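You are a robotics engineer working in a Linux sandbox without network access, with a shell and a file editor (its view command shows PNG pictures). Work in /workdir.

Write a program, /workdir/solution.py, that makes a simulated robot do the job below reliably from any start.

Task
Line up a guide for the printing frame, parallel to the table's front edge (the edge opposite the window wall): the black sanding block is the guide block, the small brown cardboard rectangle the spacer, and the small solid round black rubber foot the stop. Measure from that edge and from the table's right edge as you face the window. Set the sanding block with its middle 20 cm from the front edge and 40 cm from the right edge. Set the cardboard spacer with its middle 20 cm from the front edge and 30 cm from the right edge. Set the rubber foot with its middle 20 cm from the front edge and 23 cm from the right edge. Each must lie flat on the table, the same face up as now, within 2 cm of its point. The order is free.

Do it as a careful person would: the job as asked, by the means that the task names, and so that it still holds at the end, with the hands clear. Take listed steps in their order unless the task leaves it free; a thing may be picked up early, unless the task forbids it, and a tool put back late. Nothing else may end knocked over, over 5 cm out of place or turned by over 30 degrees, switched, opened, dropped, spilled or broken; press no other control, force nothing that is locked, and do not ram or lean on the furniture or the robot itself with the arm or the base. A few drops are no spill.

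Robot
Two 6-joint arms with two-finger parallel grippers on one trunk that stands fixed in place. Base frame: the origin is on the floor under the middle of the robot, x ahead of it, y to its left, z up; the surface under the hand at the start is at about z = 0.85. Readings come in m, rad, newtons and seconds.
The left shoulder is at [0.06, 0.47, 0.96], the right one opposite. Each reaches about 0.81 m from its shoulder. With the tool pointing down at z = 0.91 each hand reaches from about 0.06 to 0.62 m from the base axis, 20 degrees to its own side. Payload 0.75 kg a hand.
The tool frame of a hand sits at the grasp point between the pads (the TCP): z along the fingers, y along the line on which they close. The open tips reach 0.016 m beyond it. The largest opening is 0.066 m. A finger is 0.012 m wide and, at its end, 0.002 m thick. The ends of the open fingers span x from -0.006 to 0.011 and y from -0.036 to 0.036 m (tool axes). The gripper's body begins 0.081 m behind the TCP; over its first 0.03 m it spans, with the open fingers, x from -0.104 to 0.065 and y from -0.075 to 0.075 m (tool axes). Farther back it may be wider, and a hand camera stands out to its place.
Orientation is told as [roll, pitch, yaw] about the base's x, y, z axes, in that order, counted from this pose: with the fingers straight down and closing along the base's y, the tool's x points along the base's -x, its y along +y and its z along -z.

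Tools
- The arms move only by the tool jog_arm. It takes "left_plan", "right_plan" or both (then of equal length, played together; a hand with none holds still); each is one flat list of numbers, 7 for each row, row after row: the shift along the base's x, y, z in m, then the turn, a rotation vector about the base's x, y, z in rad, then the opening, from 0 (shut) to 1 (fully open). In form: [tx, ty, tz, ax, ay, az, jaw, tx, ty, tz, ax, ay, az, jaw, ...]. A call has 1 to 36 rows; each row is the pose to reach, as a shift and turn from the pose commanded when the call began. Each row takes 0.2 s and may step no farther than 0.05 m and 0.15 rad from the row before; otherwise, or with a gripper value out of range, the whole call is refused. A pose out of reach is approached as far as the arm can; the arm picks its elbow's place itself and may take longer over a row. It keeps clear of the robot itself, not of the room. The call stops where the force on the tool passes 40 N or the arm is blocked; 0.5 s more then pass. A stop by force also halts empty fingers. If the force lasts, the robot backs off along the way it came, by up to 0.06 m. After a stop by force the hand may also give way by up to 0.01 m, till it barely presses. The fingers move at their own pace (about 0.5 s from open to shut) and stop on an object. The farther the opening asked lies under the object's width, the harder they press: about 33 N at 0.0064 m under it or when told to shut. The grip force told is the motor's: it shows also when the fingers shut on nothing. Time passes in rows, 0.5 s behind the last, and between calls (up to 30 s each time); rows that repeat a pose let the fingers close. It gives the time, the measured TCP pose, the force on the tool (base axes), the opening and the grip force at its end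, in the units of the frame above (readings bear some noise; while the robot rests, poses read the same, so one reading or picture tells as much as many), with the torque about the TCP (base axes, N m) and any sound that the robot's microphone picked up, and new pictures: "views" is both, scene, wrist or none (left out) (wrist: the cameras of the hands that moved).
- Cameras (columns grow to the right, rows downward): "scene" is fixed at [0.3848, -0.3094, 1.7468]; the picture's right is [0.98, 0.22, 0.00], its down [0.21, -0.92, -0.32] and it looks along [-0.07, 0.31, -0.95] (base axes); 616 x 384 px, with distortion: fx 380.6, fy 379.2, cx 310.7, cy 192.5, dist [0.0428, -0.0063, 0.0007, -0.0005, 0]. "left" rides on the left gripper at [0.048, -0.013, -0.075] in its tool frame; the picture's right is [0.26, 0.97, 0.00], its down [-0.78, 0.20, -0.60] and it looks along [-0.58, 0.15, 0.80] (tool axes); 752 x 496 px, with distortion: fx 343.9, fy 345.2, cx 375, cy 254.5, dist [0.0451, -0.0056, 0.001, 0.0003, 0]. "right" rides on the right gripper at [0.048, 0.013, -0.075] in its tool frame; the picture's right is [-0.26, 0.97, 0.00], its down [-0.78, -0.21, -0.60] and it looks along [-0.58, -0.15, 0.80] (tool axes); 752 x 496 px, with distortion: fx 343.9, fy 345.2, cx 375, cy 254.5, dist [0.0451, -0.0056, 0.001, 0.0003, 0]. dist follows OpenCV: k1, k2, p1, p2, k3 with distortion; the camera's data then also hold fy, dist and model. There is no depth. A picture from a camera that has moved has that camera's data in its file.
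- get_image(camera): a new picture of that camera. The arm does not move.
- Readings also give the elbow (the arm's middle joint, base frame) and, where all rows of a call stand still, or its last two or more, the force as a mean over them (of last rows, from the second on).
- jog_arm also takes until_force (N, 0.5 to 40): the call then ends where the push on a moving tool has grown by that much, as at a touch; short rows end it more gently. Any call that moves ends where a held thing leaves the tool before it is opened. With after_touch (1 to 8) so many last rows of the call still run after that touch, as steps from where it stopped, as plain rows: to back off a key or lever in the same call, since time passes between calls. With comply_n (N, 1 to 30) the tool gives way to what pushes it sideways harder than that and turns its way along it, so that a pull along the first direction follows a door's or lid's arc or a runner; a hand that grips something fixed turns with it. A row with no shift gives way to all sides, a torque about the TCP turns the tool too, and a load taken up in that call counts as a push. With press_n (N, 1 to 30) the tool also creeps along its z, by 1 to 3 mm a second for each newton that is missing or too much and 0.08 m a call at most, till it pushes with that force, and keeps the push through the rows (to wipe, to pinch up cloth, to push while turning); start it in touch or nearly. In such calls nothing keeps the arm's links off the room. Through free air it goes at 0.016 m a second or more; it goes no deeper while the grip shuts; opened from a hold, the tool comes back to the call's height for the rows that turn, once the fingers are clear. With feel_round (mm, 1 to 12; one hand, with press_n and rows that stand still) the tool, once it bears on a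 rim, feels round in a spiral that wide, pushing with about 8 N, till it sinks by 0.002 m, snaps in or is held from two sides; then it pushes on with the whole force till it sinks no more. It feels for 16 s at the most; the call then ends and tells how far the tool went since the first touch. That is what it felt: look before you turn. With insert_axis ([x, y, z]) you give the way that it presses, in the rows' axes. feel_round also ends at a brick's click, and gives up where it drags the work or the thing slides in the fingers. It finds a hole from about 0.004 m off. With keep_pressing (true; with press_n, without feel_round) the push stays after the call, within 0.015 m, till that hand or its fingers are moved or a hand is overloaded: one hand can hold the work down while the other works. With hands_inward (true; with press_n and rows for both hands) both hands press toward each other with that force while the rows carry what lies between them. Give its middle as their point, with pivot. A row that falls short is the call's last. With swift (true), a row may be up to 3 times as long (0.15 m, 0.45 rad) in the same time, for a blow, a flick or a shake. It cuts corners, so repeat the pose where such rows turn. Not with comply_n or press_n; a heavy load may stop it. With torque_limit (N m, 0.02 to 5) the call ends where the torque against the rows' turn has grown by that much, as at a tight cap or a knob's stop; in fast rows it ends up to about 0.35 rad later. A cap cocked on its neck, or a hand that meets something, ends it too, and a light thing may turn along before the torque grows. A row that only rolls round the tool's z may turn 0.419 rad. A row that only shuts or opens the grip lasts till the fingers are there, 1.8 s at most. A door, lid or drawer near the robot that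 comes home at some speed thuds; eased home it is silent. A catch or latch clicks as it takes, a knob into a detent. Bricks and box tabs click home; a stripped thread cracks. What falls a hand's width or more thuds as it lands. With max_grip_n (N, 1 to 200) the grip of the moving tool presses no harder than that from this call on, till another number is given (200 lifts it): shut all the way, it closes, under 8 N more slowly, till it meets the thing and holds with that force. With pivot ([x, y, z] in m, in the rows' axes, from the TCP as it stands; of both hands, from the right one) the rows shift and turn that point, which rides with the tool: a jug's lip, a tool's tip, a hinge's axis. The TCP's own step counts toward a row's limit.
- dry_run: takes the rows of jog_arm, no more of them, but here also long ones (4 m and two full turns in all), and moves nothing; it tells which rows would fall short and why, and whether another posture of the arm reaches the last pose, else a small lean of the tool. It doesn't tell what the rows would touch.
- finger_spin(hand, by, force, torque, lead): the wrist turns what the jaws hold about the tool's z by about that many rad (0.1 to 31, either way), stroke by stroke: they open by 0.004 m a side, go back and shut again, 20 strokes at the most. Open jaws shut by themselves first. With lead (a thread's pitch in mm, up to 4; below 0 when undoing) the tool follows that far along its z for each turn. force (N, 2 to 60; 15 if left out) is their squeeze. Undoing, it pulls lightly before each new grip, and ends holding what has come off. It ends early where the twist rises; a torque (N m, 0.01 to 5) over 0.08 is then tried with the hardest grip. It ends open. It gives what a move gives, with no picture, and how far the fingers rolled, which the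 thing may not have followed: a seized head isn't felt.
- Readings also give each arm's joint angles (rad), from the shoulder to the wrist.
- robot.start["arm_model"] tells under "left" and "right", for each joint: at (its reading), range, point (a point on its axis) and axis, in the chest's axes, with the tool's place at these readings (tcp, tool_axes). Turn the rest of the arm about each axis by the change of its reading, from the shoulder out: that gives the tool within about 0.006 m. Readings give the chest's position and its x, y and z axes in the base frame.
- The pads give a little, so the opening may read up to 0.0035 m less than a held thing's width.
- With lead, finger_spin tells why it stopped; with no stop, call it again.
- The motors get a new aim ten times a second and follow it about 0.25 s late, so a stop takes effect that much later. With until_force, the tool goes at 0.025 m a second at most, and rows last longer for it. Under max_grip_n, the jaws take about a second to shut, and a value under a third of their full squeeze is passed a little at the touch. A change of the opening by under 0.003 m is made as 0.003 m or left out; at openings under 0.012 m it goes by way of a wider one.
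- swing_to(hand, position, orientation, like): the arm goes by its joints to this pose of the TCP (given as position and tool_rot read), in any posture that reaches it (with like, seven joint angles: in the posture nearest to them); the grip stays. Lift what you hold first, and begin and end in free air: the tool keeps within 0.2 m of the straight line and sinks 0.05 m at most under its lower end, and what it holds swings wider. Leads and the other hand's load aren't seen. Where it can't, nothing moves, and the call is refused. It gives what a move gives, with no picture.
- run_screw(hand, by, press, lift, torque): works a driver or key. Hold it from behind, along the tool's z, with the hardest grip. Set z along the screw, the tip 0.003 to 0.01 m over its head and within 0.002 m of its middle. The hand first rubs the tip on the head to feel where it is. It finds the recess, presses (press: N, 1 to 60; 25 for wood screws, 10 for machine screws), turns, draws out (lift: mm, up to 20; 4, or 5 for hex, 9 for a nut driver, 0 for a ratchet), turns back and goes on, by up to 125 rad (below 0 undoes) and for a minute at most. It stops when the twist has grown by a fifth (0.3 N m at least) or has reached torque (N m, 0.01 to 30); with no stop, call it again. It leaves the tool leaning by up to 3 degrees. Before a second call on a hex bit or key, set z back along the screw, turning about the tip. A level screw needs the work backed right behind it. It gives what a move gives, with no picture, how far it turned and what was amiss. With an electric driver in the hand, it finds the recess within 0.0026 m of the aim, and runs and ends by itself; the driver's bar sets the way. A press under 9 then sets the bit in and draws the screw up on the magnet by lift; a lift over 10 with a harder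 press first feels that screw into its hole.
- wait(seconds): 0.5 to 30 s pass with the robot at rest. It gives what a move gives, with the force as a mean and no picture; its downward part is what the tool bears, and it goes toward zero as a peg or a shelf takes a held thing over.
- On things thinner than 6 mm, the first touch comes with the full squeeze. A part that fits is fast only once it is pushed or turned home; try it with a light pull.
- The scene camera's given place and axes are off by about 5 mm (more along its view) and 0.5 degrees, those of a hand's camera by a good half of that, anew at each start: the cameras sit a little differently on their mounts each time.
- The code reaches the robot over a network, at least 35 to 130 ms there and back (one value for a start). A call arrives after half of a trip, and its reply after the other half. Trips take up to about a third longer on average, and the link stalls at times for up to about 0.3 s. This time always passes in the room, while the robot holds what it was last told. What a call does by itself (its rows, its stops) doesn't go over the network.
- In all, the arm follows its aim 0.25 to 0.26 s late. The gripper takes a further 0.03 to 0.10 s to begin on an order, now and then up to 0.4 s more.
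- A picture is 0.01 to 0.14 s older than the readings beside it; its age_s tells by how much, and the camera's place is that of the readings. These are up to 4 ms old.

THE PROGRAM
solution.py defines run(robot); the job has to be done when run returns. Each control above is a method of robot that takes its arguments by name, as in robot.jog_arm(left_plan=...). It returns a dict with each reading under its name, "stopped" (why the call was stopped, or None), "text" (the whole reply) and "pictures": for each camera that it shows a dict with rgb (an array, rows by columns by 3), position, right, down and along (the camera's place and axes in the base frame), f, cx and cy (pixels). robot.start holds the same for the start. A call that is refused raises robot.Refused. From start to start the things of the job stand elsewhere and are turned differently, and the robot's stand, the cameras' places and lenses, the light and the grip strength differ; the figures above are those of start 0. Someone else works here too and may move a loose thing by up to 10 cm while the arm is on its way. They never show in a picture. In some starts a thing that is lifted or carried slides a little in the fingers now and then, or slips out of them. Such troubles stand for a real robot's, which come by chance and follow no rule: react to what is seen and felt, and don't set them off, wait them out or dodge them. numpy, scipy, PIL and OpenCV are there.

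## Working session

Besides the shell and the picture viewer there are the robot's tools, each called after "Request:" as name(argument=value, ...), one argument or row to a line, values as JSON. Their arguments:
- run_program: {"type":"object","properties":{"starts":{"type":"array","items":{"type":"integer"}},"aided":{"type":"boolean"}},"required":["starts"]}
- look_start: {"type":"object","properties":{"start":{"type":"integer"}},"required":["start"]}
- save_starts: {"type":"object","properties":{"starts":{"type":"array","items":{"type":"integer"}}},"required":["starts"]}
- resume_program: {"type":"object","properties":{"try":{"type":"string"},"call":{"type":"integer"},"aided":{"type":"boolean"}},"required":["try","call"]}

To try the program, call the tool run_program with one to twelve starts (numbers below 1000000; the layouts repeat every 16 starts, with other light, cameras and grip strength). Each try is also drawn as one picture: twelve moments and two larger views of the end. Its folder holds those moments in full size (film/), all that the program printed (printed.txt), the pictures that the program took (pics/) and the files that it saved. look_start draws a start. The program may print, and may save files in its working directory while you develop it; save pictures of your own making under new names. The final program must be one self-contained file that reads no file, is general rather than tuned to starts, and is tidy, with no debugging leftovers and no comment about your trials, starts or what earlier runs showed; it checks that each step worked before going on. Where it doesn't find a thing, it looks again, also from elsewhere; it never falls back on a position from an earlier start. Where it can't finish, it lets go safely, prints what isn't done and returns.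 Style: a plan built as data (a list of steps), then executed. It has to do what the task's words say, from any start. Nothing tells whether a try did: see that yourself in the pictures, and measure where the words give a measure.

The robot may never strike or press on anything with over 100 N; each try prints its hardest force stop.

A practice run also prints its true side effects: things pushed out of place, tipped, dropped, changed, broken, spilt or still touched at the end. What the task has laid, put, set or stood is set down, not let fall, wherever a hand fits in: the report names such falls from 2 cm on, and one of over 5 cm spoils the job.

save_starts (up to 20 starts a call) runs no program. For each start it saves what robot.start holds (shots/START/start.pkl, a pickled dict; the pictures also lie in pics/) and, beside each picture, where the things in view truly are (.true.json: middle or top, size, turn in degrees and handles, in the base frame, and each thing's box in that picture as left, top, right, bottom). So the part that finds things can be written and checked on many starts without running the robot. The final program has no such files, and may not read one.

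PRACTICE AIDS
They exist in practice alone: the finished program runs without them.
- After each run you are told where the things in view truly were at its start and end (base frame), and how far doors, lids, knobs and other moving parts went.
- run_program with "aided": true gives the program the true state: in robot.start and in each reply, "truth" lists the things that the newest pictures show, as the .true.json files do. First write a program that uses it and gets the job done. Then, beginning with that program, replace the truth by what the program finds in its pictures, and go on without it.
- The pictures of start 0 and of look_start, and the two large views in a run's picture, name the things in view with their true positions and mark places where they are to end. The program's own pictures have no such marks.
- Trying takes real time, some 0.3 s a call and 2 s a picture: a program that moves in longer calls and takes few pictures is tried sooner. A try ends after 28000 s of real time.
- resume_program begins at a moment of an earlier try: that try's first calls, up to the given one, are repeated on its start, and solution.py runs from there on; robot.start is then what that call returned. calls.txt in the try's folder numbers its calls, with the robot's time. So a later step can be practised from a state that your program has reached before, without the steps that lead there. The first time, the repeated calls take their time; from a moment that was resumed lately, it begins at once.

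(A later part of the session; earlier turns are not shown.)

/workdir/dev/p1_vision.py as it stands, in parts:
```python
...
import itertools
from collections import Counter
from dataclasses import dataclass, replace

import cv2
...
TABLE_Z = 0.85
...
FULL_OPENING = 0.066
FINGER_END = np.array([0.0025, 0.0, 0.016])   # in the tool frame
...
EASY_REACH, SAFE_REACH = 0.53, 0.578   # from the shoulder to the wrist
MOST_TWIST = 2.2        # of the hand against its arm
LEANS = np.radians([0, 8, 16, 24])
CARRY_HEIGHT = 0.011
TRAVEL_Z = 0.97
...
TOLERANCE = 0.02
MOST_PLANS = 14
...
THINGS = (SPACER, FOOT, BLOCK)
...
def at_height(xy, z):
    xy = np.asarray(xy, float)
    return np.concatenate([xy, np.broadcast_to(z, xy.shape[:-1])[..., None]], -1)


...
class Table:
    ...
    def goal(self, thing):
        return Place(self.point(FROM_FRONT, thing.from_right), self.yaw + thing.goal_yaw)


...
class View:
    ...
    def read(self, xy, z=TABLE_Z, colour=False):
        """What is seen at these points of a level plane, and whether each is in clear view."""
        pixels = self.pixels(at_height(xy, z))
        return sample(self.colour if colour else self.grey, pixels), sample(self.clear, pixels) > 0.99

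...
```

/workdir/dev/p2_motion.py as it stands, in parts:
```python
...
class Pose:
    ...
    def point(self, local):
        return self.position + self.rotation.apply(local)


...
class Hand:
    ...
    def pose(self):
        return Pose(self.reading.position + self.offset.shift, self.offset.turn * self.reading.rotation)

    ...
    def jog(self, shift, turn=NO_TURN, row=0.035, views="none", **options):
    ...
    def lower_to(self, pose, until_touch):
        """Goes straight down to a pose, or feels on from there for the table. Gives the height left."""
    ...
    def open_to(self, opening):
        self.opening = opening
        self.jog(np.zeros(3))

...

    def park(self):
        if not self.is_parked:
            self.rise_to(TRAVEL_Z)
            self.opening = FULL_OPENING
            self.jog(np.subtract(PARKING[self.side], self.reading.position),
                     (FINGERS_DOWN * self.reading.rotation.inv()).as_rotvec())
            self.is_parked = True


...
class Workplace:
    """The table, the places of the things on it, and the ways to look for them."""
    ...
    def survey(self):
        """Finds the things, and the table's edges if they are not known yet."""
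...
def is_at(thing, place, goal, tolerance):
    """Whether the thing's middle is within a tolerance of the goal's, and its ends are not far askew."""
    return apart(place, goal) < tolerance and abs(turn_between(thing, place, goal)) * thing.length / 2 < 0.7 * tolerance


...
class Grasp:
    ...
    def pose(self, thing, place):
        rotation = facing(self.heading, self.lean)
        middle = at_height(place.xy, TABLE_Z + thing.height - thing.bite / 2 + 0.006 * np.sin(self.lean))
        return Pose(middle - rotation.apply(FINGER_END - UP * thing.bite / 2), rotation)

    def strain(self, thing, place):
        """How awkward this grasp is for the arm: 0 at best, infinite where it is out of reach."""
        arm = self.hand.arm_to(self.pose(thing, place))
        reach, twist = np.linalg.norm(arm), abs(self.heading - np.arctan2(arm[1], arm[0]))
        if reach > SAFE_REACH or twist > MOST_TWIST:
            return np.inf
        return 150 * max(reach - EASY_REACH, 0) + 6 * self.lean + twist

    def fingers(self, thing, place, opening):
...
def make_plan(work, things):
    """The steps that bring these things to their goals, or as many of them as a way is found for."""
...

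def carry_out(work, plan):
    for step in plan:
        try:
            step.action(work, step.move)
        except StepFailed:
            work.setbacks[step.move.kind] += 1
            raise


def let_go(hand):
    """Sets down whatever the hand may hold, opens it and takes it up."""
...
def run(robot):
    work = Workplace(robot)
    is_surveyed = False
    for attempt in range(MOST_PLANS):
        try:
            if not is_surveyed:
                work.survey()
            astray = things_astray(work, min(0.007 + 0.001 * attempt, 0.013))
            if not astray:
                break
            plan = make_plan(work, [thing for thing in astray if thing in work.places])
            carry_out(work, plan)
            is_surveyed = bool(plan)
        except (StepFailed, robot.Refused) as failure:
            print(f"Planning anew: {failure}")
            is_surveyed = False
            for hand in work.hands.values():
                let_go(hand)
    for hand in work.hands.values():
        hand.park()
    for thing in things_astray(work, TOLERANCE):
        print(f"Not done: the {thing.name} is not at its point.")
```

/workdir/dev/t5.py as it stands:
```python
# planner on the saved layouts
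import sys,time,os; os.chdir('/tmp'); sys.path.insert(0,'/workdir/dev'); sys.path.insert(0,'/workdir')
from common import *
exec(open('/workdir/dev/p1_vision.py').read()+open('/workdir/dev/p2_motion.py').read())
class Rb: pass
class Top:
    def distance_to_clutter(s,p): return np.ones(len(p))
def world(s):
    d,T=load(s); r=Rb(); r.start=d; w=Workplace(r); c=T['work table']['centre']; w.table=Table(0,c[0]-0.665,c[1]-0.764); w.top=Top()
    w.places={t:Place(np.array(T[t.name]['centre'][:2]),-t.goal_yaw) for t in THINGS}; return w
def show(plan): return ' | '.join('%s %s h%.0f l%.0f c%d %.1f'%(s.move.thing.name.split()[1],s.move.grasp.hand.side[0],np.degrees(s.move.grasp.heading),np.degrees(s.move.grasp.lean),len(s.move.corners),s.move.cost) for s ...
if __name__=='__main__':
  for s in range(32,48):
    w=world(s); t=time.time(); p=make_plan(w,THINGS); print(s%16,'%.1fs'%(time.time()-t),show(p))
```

```bash
cd /workdir/dev && sed -n 1,200p /workdir/runs/$(ls /workdir/runs | grep ^010 | head -1)/trace.txt | cut -c1-220 | head -120
```

```text
     1 t   3.0 l cmd [-60.8 367.9  39. ] [-0.5 -0.6  0. ] -> p [ 299.7  578.2 1082.4] [-0.8 -0.2  0. ] F [-8.8 -4.8 -8.8] gap 66.0 gf 0.0  
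     2 t   6.8 r cmd [ -69.9 -500.5   39.8] [ 0.7 -0.4 -0.1] -> p [ 268.  -597.5 1085.7] [ 1.  -0.5 -0.2] F [-7.8  6.6 -9.1] gap 66.0 gf 0.1  
      truth ('sandin', array([266., 292., 870.]), -90.0, 0) ('cardbo', array([276.,  99., 852.]), -90.0, 0) ('rubber', array([ 248., -159.,  856.]), 60.0, 0)
   FRONT (0.013089969389957474, np.float64(0.20480305880308153))
   CAND cardboard spacer scene [('1.07', array([282.5, 102.5]), 1.1), ('1.07', array([282. , 102.5]), 1.1)] 0.7s
   CAND rubber foot scene [('0.88', array([ 254., -162.]), 0.0), ('0.88', array([ 254., -162.]), 0.0), ('0.85', array([ 254. , -157.5]), 0.0)] 0.2s
   CAND sanding block scene [('0.93', array([271.5, 299. ]), -91.1), ('0.79', array([276., 299.]), 89.5), ('0.68', array([271.5, 280. ]), -90.6)] 0.8s
   RIGHT -0.2706935048103333
     6 t  12.5 r cmd [ 12.  337.5 -35.7] [-1.   0.5  0.2] -> p [ 280.3 -266.8 1049.8] [-0.2  0.3  0.2] F [-8.  -8.9 -5. ] gap 66.0 gf 0.1  
     7 t  13.5 r cmd [0. 0. 0.] [0. 0. 0.] -> p [ 280.7 -265.4 1050. ] [-0.2  0.3  0.2] F [-8.4 -8.5 -8.8] gap 66.0 gf 0.0  
      truth ('sandin', array([266., 292., 870.]), -90.0, 0) ('cardbo', array([276.,  99., 852.]), -90.0, 0) ('rubber', array([ 248., -159.,  856.]), 60.0, 0)
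   MATCH far 0.94 [ 0.3  1.4 -0.9] [ 5.6 -6.1 17.2] at [ 280.7 -265.4 1050. ] 1.8s
   RIGHT -0.2705312013626099
   CAND cardboard spacer scene [('1.07', array([282.5, 102.5]), 1.1), ('1.07', array([282. , 102.5]), 1.1)] 0.7s
   CAND rubber foot scene [('0.88', array([ 254., -162.]), 0.0), ('0.88', array([ 254., -162.]), 0.0), ('0.85', array([ 254. , -157.5]), 0.0)] 0.3s
   CAND sanding block scene [('0.93', array([271.5, 299. ]), -91.1), ('0.79', array([276., 299.]), 89.5), ('0.68', array([271.5, 280. ]), -90.6)] 0.8s
SURVEY ('cardbo', array([-121.9,   67.8]), 0.4) ('rubber', array([-151.3, -126.7]), 0.0) ('sandin', array([-131.6,  164.3]), -1.9)
PLAN 0.6s 
  cardboard spacer left head 1 lean 16 [283. 103.] -> [404.  35.] cost 3.0 c0 
  rubber foot right head 45 lean 8 [ 254. -162.] -> [405. -35.] cost 1.7 c0 
  sanding block left head -91 lean 0 [272. 299.] -> [403. 135.] cost 3.9 c0
STEP view_target cardboard spacer
     8 t  20.9 r cmd [ -10.7 -334.6   30. ] [ 0.2 -0.3 -0.2] -> p [ 269.1 -594.5 1079.5] [ 0.2  0.  -0.2] F [-7.6  6.7 -9.3] gap 66.0 gf 0.0  
     9 t  24.6 l cmd [  50.3 -448.2  -72.4] [ 0.6  0.6 57.3] -> p [ 351.   135.5 1007.6] [ 0.9 -0.9 57.3] F [-9.5 13.3 -4.8] gap 66.0 gf 0.1  
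    10 t  25.6 l cmd [0. 0. 0.] [0. 0. 0.] -> p [ 351.2  134.7 1007.9] [ 0.9 -0.9 57.3] F [-9.6 12.5 -5.9] gap 66.0 gf 0.0  
      truth ('sandin', array([266., 292., 870.]), -90.0, 0) ('cardbo', array([276.,  99., 852.]), -90.0, 0) ('rubber', array([ 248., -159.,  856.]), 60.0, 0)
   MATCH far 0.83 [-1.7  1.7  2.5] [4.4 4.8 3.1] at [ 351.2  134.7 1007.9] 1.7s
    11 t  32.8 l cmd [-5.6 -9.5 -1. ] [   2.     3.2 -151.4] -> p [ 344.8  123.7 1007.9] [  0.2   2.8 -93.8] F [-1.4  4.3  1.5] gap 66.0 gf 0.1  
    12 t  33.8 l cmd [0. 0. 0.] [0. 0. 0.] -> p [ 344.8  123.6 1007.9] [  0.2   2.8 -93.9] F [-4.8  7.5 -2.2] gap 66.0 gf 0.0  
      truth ('sandin', array([266., 292., 870.]), -90.0, 0) ('cardbo', array([276.,  99., 852.]), -90.0, 0) ('rubber', array([ 248., -159.,  856.]), 60.0, 0)
   MATCH far 0.94 [-1.7  0.9  2.6] [5.  6.4 1.7] at [ 344.8  123.6 1007.9] 1.5s
   MOUNT left [ 0.9  0.1 -2.4]
    13 t  39.0 l cmd [-15.3 -95.4  -4.8] [-15.2 -16.   90.8] -> p [ 329.7   28.5 1001.5] [  3.2 -17.   -3.1] F [-8.2 20.6 -5.8] gap 66.0 gf 0.0  
    14 t  40.0 l cmd [0. 0. 0.] [0. 0. 0.] -> p [ 329.7   28.3 1001.7] [  3.2 -17.   -3.1] F [-7.8 18.3 -6.9] gap 66.0 gf 0.0  
      truth ('sandin', array([266., 292., 870.]), -90.0, 0) ('cardbo', array([276.,  99., 852.]), -90.0, 0) ('rubber', array([ 248., -159.,  856.]), 60.0, 0)
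   MATCH far 0.94 [-1.2  1.2  2.4] [ 5.5  4.5 -2.7] at [ 329.7   28.3 1001.7] 1.4s
    15 t  42.7 l cmd [  6.9   1.1 -41.2] [-1.9 -0.1  0.6] -> p [334.   27.6 962.3] [  1.2 -17.3  -2. ] F [ 2.7 -7.6  4.7] gap 66.0 gf 0.0  
    16 t  43.8 l cmd [0. 0. 0.] [0. 0. 0.] -> p [334.   27.8 961.6] [  1.3 -17.3  -2. ] F [ 2.1 -7.4  4.7] gap 66.0 gf 0.0  
      truth ('sandin', array([266., 292., 870.]), -90.0, 0) ('cardbo', array([276.,  99., 852.]), -90.0, 0) ('rubber', array([ 248., -159.,  856.]), 60.0, 0)
   MATCH close 0.90 [-1.3  1.5  2.7] [ 6.   4.8 -2.7] at [334.   27.8 961.6] 0.2s
STEP aim cardboard spacer
    17 t  45.8 l cmd [-127.5   68.5   43.4] [ 0.1 -0.2  0.1] -> p [210.7  95.3 997.8] [  2.5 -17.3  -1.9] F [ 3.6 -8.8 -1.4] gap 66.0 gf 0.0  
    18 t  46.8 l cmd [0. 0. 0.] [0. 0. 0.] -> p [210.5  95.7 997.9] [  2.5 -17.3  -1.9] F [ 3.  -9.2 -2.5] gap 66.0 gf 0.1  
      truth ('sandin', array([266., 292., 870.]), -90.0, 0) ('cardbo', array([276.,  99., 852.]), -90.0, 0) ('rubber', array([ 248., -159.,  856.]), 60.0, 0)
   MATCH far 0.85 [-0.8  1.6  2.9] [ 1.2  5.9 -3.3] at [210.5  95.7 997.9] 0.8s
    19 t  48.9 l cmd [  8.5  -0.4 -36.8] [-1.7 -0.2 -0.6] -> p [216.8  95.5 968.9] [ -0.1 -17.9  -2. ] F [ 1.5 -8.1  4.1] gap 66.0 gf 0.0  
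    20 t  49.9 l cmd [0. 0. 0.] [0. 0. 0.] -> p [216.8  95.6 968.6] [ -0.1 -17.9  -2. ] F [ 0.7 -8.1  3.3] gap 66.0 gf 0.0  
      truth ('sandin', array([266., 292., 870.]), -90.0, 0) ('cardbo', array([276.,  99., 852.]), -90.0, 0) ('rubber', array([ 248., -159.,  856.]), 60.0, 0)
   MATCH close 0.83 [-0.9  1.7  2.9] [ 1.5  6.3 -3. ] at [216.8  95.6 968.6] 0.1s
   CAND cardboard spacer wrist [('1.08', array([282.5, 102. ]), 1.1), ('1.07', array([282.5, 102.5]), -1.4), ('1.01', array([280.5, 102. ]), 0.3)] 0.5s
STEP grip cardboard spacer
    21 t  52.0 l cmd [ 62.8   0.1 -32.8] [1.  0.1 0.3] -> p [277.9 100.8 935.6] [  1.  -17.6  -1.9] F [-7.1 11.  -0.3] gap 66.0 gf 0.3  
    22 t  53.2 l cmd [  1.7  -5.1 -38.8] [-0.1 -0.1 -0.1] -> p [281.   92.5 902.2] [  0.2 -17.8  -1.7] F [ 1.2 -3.2  5.9] gap 66.0 gf 0.0  
    23 t  54.3 l cmd [-1.4  3.2  0. ] [ 0.7  0.1 -0.1] -> p [280.9  94.9 900.1] [  0.7 -17.9  -1.8] F [ 3.  -3.   4.3] gap 66.0 gf 0.0  
    24 t  55.3 l cmd [ -0.9   0.5 -11.7] [ 0.2  0.1 -0.1] -> p [279.8  96.7 890.5] [  0.9 -17.9  -1.7] F [ 2.  -1.8  5.4] gap 66.0 gf 0.1  
    25 t  56.4 l cmd [-0.2 -0.7 -7.9] [ 0.   0.1 -0.2] -> p [279.5  95.8 882.7] [  1.3 -17.6  -2. ] F [ 1.4 -0.2  5.6] gap 66.0 gf 0.1  
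    26 t  57.4 l cmd [ 0.  -0.1 -4.7] [-0.2 -0.1 -0.1] -> p [279.2  95.9 877.3] [  0.8 -17.9  -2.1] F [ 2.5 -3.   5.7] gap 66.0 gf 0.1  
    27 t  58.5 l cmd [ 0.2 -0.2 -3. ] [0.1 0.1 0.1] -> p [279.1  96.6 872.8] [  1.4 -17.6  -2.2] F [-2.5  9.5  0.5] gap 66.0 gf 0.1  
    28 t  59.5 l cmd [ 0.3 -0.7 -3. ] [-0.3 -0.1  0. ] -> p [279.   94.8 870.8] [  0.8 -17.7  -2.1] F [-0.3  2.9  4.2] gap 66.0 gf 0.0  
    29 t  60.5 l cmd [ 0.4  0.6 -3. ] [ 0.1 -0.   0.1] -> p [278.9  94.3 869.6] [  0.7 -17.7  -2.1] F [ 0.2 -5.4 11.1] gap 66.0 gf 0.1  
    30 t  61.6 l cmd [ 0.5  1.  -3. ] [ 0.2 -0.   0.1] -> p [278.9  94.4 869.6] [  0.4 -17.8  -2.1] F [-0.3 -7.5 16.5] gap 66.0 gf 0.1  
    31 t  62.6 l cmd [0. 0. 6.] [0. 0. 0.] -> p [278.8  94.6 869.7] [  0.5 -17.8  -2.1] F [-0.8 -1.6  4.5] gap 65.8 gf 0.1  
   LOWERED left -1.1 raw 1.9 xy [0.8 1.1] rot [0.4 0.  0.3]
    32 t  65.7 l cmd [0. 0. 0.] [0. 0. 0.] -> p [279.3  97.7 869.5] [  1.3 -17.6  -2. ] F [-4.2 10.7  1.5] gap 37.5 gf 8.0  
STEP carry cardboard spacer
    33 t  66.7 l cmd [0.  0.  6.6] [-0. -0.  0.] -> p [278.6 100.1 870.2] [  2.1 -17.3  -2. ] F [-3.9  9.7 -2.1] gap 37.5 gf 7.9  
    34 t  67.8 l cmd [ 0.7 -2.4  5.9] [-0.8 -0.3 -0.3] -> p [279.5  97.9 872. ] [  1.8 -17.4  -2.2] F [-1.9  6.9 -5.8] gap 37.5 gf 8.2  
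    35 t  68.9 l cmd [-0.2 -0.2  4.1] [-0.5 -0.2  0.1] -> p [279.   96.9 872. ] [  1.5 -17.3  -2.1] F [ 3.1 -7.1 -4.5] gap 37.5 gf 7.8  
    36 t  70.0 l cmd [0.3 0.8 4.1] [-0.2 -0.3 -0. ] -> p [280.   96.2 877. ] [  1.  -17.7  -1.8] F [  5.2 -13.9  -1.8] gap 37.5 gf 8.3  
    37 t  71.0 l cmd [16.3 -9.9  3.4] [-0.   0.  -0.3] -> p [293.   86.8 890.9] [ -0.3 -18.3  -2.1] F [-7.5 13.2  0.1] gap 37.5 gf 8.4  
    38 t  72.1 l cmd [ 20.1  -9.9 -10.5] [1.3 0.6 0.4] -> p [314.3  76.2 880.6] [  0.9 -17.5  -2. ] F [-7.4 13.3 -1. ] gap 37.5 gf 8.0  
    39 t  73.1 l cmd [15.6 -8.7 -0.3] [ 0.2 -0.2 -0.1] -> p [328.5  67.4 878.9] [  1.4 -17.6  -2.2] F [-6.9 12.2  0.6] gap 37.5 gf 7.9  
    40 t  74.2 l cmd [18.1 -9.3  1.4] [-0.2  0.  -0. ] -> p [347.2  57.1 880.6] [  1.3 -17.8  -2.2] F [-9.3 15.1 -0.1] gap 37.5 gf 7.7  
    41 t  75.2 l cmd [16.2 -8.4 -0.4] [-0.   0.3 -0.1] -> p [363.1  48.9 879.8] [  1.3 -17.7  -2.2] F [-9.6 14.1 -1.7] gap 37.5 gf 8.4  
    42 t  76.2 l cmd [17.1 -9.6  0.4] [ 0.   0.2 -0.1] -> p [380.6  39.8 879.9] [  1.  -17.5  -2.3] F [-10.2  16.   -0.5] gap 37.5 gf 7.9  
    43 t  77.3 l cmd [16.4 -9.9  0.2] [ 0.4 -0.   0.1] -> p [397.6  30.1 879.6] [  1.5 -17.3  -2.5] F [-12.1  16.6  -1.2] gap 37.5 gf 8.2  
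STEP set_down cardboard spacer
    44 t  78.3 l cmd [-0.5 -0.2 -3.7] [-0.1 -0.1  0.1] -> p [397.5  30.1 876.4] [  1.6 -17.1  -2.1] F [-9.2 12.7  2.4] gap 37.5 gf 8.4  
    45 t  79.3 l cmd [-0.4 -0.2 -3. ] [-0.1 -0.3 -0.2] -> p [398.5  28.  875.1] [  0.9 -17.5  -2.1] F [ 2.5 -5.1  4.4] gap 37.5 gf 8.6  
    46 t  80.4 l cmd [-1.1  1.3 -3. ] [ 0.3 -0.  -0. ] -> p [398.8  30.3 872.8] [  1.4 -17.6  -2.2] F [ 2.6 -4.4  4.4] gap 37.5 gf 8.3  
    47 t  81.4 l cmd [-1.3 -0.3 -3. ] [ 0.   0.1 -0.1] -> p [397.9  30.4 870.4] [  1.3 -17.7  -2. ] F [ 2.7 -2.7  4.6] gap 37.5 gf 8.1  
    48 t  82.5 l cmd [-0.7 -0.4 -3. ] [ 0.1  0.1 -0.2] -> p [397.9  30.4 869.2] [  1.4 -17.6  -2.2] F [ 2.4 -1.3  8.4] gap 37.5 gf 8.4  
    49 t  83.5 l cmd [-0.7 -0.4 -3. ] [-0.   0.1 -0.1] -> p [397.9  30.3 869.2] [  1.5 -17.7  -2.3] F [ 0.6 -0.5 12.4] gap 37.5 gf 8.9  
    50 t  84.6 l cmd [0. 0. 6.] [0. 0. 0.] -> p [397.7  30.4 869.2] [  1.6 -17.8  -2.5] F [1.3 0.8 5.7] gap 37.5 gf 7.8  
   LOWERED left -1.3 raw 1.4 xy [-0.7 -0.5] rot [-0.2  0.3  0.1]
    51 t  85.8 l cmd [0. 0. 0.] [0. 0. 0.] -> p [396.2  28.9 869.5] [  1.6 -17.8  -2.8] F [ 2.1 -3.5  5.5] gap 66.0 gf 0.0  
    52 t  87.0 l cmd [ 0.  0. 15.] [-0.  0.  0.] -> p [393.6  32.1 871.7] [  2.8 -16.9  -3.2] F [-5.9 10.4 -5. ] gap 66.0 gf 0.1  
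    53 t  88.1 l cmd [ 2.6 -3.2 15. ] [-1.2 -0.9  0. ] -> p [396.1  28.6 879. ] [  2.2 -17.3  -2.9] F [-2.5  5.3 -7.2] gap 66.0 gf 0.0  
    54 t  89.1 l cmd [ 0.1  0.3 15. ] [-0.6 -0.5 -0.1] -> p [396.   28.3 889.8] [  1.9 -17.4  -2.7] F [-0.2  1.5 -7.7] gap 66.0 gf 0.1  
    55 t  91.0 l cmd [ 0.2  0.6 82.9] [-0.3 -0.4 -0.2] -> p [398.5  25.7 972.8] [  1.7 -17.9  -3. ] F [-0.6  1.  -8.6] gap 66.0 gf 0.0  
STEP check cardboard spacer
    56 t  95.2 l cmd [-98.5 554.3 107.2] [-1.2 17.9  2.7] -> p [ 299.4  578.  1104.2] [-2.8 -1.4  0.6] F [-8.1 -5.3 -9.6] gap 66.0 gf 0.0  
      truth ('sandin', array([266., 292., 870.]), -90.0, 0) ('cardbo', array([395.,  33., 852.]), -89.0, 0) ('rubber', array([ 248., -159.,  856.]), 60.0, 0)
   CAND cardboard spacer scene [('1.07', array([405. ,  35.5]), 2.3), ('1.07', array([405.,  36.]), 2.3), ('1.06', array([404. ,  35.5]), 1.1)] 0.8s
   CAND rubber foot scene [('0.87', array([ 254., -162.]), 0.0), ('0.87', array([ 254., -162.]), 0.0), ('0.85', array([ 254. , -157.5]), 0.0)] 0.2s
   CAND sanding block scene [('0.93', array([271.5, 299. ]), -91.1), ('0.80', array([274. , 299.5]), 86.0), ('0.69', array([271.5, 280. ]), -90.6)] 0.9s
SURVEY ('cardbo', array([0.6, 0.8]), 1.5) ('rubber', array([-151.3, -126.7]), 0.0) ('sandin', array([-131.6,  164.3]), -1.9)
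STEP view_target rubber foot
    60 t 101.3 r cmd [ 75.3 470.6 -86.7] [  0.3  -1.4 -56.2] -> p [ 346.1 -127.9  992.7] [  0.5  -1.8 -56. ] F [-11.2 -14.7  -5.5] gap 66.0 gf 0.0  
    61 t 102.4 r cmd [0. 0. 0.] [0. 0. 0.] -> p [ 346.2 -127.7  992.8] [  0.5  -1.8 -56. ] F [-10.3 -13.2  -5.7] gap 66.0 gf 0.1  
      truth ('sandin', array([266., 292., 870.]), -90.0, 0) ('cardbo', array([395.,  33., 852.]), -89.0, 0) ('rubber', array([ 248., -159.,  856.]), 60.0, 0)
   MATCH far 0.95 [ 0.8  1.5 -0.7] [ 6.2 -4.  14.3] at [ 346.2 -127.7  992.8] 1.7s
    62 t 109.4 r cmd [-2.4  1.7  2.9] [ -3.6   2.5 148.3] -> p [ 341.6 -127.3  994.6] [-0.4  1.7 91.7] F [-11.1 -14.6  -6. ] gap 66.0 gf 0.1  
    63 t 110.5 r cmd [0. 0. 0.] [0. 0. 0.] -> p [ 341.8 -127.1  994.9] [-0.4  1.7 91.8] F [-10.8 -13.9  -4.7] gap 66.0 gf 0.1  
      truth ('sandin', array([266., 292., 870.]), -90.0, 0) ('cardbo', array([395.,  33., 852.]), -89.0, 0) ('rubber', array([ 248., -159.,  856.]), 60.0, 0)
   MATCH far 0.87 [ 0.5  0.9 -0.6] [ 9.3 -5.1 15.3] at [ 341.8 -127.1  994.9] 1.6s
   MOUNT right [  1.   -1.3 -14.8]
    64 t 114.3 r cmd [21.5 62.  10.3] [  9.4  -4.3 -45.9] -> p [ 363.3  -67.1 1003.8] [-1.4 -7.9 46.4] F [-10.8 -16.8  -4. ] gap 66.0 gf 0.1  
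    65 t 115.4 r cmd [0. 0. 0.] [0. 0. 0.] -> p [ 363.4  -66.9 1004. ] [-1.4 -8.  46.4] F [-11.4 -15.4  -4.4] gap 66.0 gf 0.1  
      truth ('sandin', array([266., 292., 870.]), -90.0, 0) ('cardbo', array([395.,  33., 852.]), -89.0, 0) ('rubber', array([ 248., -159.,  856.]), 60.0, 0)
   MATCH far 0.88 [ 0.4  1.3 -0.6] [ 9.3 -2.6  0.3] at [ 363.4  -66.9 1004. ] 1.6s
    66 t 118.3 r cmd [ -0.4   1.3 -47.2] [ 0.6 -0.3 -0.6] -> p [365.7 -62.2 961.4] [-1.4 -9.3 45.4] F [2.6 0.9 5.5] gap 66.0 gf 0.1  
    67 t 119.3 r cmd [0. 0. 0.] [0. 0. 0.] -> p [365.5 -62.4 960.5] [-1.5 -9.2 45.4] F [2.2 2.  6.4] gap 66.0 gf 0.1  
      truth ('sandin', array([266., 292., 870.]), -90.0, 0) ('cardbo', array([395.,  33., 852.]), -89.0, 0) ('rubber', array([ 248., -159.,  856.]), 60.0, 0)
   MATCH close 0.80 [ 0.2  1.1 -1.1] [ 8.7 -2.5 -0.5] at [365.5 -62.4 960.5] 0.2s
STEP aim rubber foot
    68 t 121.6 r cmd [-154.4 -131.4   45.7] [-0.1  0.8  0.9] -> p [ 213.2 -191.9 1000.2] [-1.2 -7.8 46.1] F [ 6.5 13.1  0.9] gap 66.0 gf 0.0  
    69 t 122.6 r cmd [0. 0. 0.] [0. 0. 0.] -> p [ 212.9 -192.4 1000.1] [-1.3 -7.7 46.3] F [ 5.4 13.4  0.9] gap 66.0 gf 0.2  
      truth ('sandin', array([266., 292., 870.]), -90.0, 0) ('cardbo', array([395.,  33., 852.]), -89.0, 0) ('rubber', array([ 248., -159.,  856.]), 60.0, 0)
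   MATCH far 0.88 [ 0.1  1.1 -1. ] [ 4.8 -5.8 -1.3] at [ 212.9 -192.4 1000.1] 1.3s
```

```bash
cd /workdir/dev && cp p2_motion.py p2_before_hardening.py && python - <<'EOF'
import re
p=open('p2_motion.py').read()
v=open('p1_vision.py').read()

def sub(s,a,b):
    assert s.count(a)==1,(s.count(a),a)
    return s.replace(a,b)

# parking lets go first
p=sub(p,'''    def park(self):
        if not self.is_parked:
''','''    def let_go(self):
        """Sets down whatever the shut fingers may hold, and opens them a little."""
        self.jog(np.zeros(3))
        if self.gap > 0.01:
            on_table = Pose(at_height(self.pose.position[:2], TABLE_Z + FINGER_END[2]), self.pose.rotation)
            self.lower_to(on_table, until_touch=True)
        self.open_to(min(self.gap + 0.014, FULL_OPENING))

    def park(self):
        """Takes the hand, empty, up and out of the scene camera's way."""
        if self.opening == 0.0:
            self.let_go()
        if not self.is_parked:
''')
i=p.index('def carry_out(work, plan):')
p=p[:i]+'''# ---------------------------------------------------------------- the job

def carry_out(work, plan):
    for step in plan:
        try:
            step.action(work, step.move)
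        except StepFailed:
            work.setbacks[step.move.kind] += 1
            raise


def things_astray(work, tolerance):
    """The things that are not known to lie at their goals."""
    known = work.places if work.is_measured else {}
    return [thing for thing in THINGS
            if thing not in known or not is_at(thing, known[thing], work.table.goal(thing), tolerance)]


def withdraw(work):
    """Lets go and takes both hands clear."""
    for hand in work.hands.values():
        for _ in range(3):
            with suppress(StepFailed, work.robot.Refused):
                hand.park()
        if not hand.is_parked:
            print(f"Not done: the {hand.side} hand has not got clear.")


def run(robot):
    """Surveys, plans and acts until a survey finds all in place; each new plan allows a little more error."""
    work = Workplace(robot)
    for attempt in range(MOST_PLANS + 1):
        try:
            work.survey()
            astray = things_astray(work, min(0.006 + 0.001 * attempt, 0.013))
            if not astray or attempt == MOST_PLANS:
                break
            carry_out(work, make_plan(work, [thing for thing in astray if thing in work.places]))
        except (StepFailed, robot.Refused) as failure:
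            print(f"Looking again: {failure}")
    withdraw(work)
    for thing in things_astray(work, TOLERANCE):
        print(f"Not done: the {thing.name} is not known to lie at its point.")
'''
p=p.replace('min(0.006 + 0.001 * attempt','min(0.007 + 0.001 * attempt')
p=sub(p,'''        return 150 * max(reach - EASY_REACH, 0) + 6 * self.lean + twist
''','''        return 150 * max(reach - EASY_REACH, 0) + 6 * self.lean + 80 * max(self.lean - EASY_LEAN, 0) + twist
''')
v=sub(v,'LEANS = np.radians([0, 8, 16, 24])\n','LEANS = np.radians([0, 8, 16, 24, 32])\nEASY_LEAN = np.radians(24)\n')
v=sub(v,'from collections import Counter\n','from collections import Counter\nfrom contextlib import suppress\n')
open('p2_motion.py','w').write(p); open('p1_vision.py','w').write(v)
EOF
python t5.py; awk 'length>120{print FILENAME": "FNR": "length}' p1_vision.py p2_motion.py; python -m pyflakes --version
```

```text
0 0.3s foot r h45 l0 c0 0.3 | block l h-90 l24 c0 7.0 | spacer r h0 l24 c1 7.8
1 0.5s spacer l h0 l16 c0 2.8 | foot r h45 l16 c0 2.0 | block l h-90 l0 c0 3.9
2 0.5s spacer r h0 l24 c0 4.1 | foot r h45 l0 c0 0.1 | block l h-90 l0 c0 3.7
3 0.5s spacer r h0 l24 c0 4.2 | foot r h45 l0 c0 0.2 | block l h-90 l0 c0 3.7
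4 0.5s spacer r h0 l24 c0 4.2 | foot r h45 l0 c0 0.2 | block l h-90 l0 c0 3.7
5 0.3s foot r h45 l0 c0 0.1 | block l h-90 l16 c1 6.4 | spacer r h0 l16 c1 7.1
6 0.5s spacer r h0 l24 c0 4.1 | foot r h45 l0 c0 0.2 | block l h-90 l0 c0 3.7
7 0.5s foot r h90 l0 c1 1.7 | spacer r h0 l24 c1 5.2 | block l h-90 l0 c0 3.7
8 0.5s spacer r h0 l24 c0 4.1 | foot r h45 l0 c0 0.2 | block l h-90 l0 c0 3.7
9 0.3s foot r h45 l0 c0 0.2 | block l h-90 l0 c0 3.7 | spacer r h0 l24 c0 7.3
10 0.6s spacer l h0 l16 c0 2.9 | foot r h45 l16 c0 2.1 | block l h-90 l0 c0 3.9
11 0.4s spacer l h0 l24 c0 4.2 | foot r h45 l24 c0 2.8 | block l h-90 l0 c0 4.0
12 0.5s spacer l h0 l24 c0 10.7 | foot r h45 l16 c0 1.8 | block l h-90 l0 c0 3.8
13 0.5s spacer l h0 l16 c0 7.0 | foot r h45 l16 c0 2.0 | block l h-90 l0 c0 3.8
14 0.5s spacer r h0 l24 c0 4.1 | foot r h45 l0 c0 0.2 | block l h-90 l0 c0 3.7
15 0.5s spacer l h0 l24 c0 6.8 | foot r h45 l0 c0 0.3 | block l h-90 l0 c0 3.8
p1_vision.py: 44: 123
p1_vision.py: 450: 121
p2_motion.py: 211: 121
python3.13: No module named pyflakes
```

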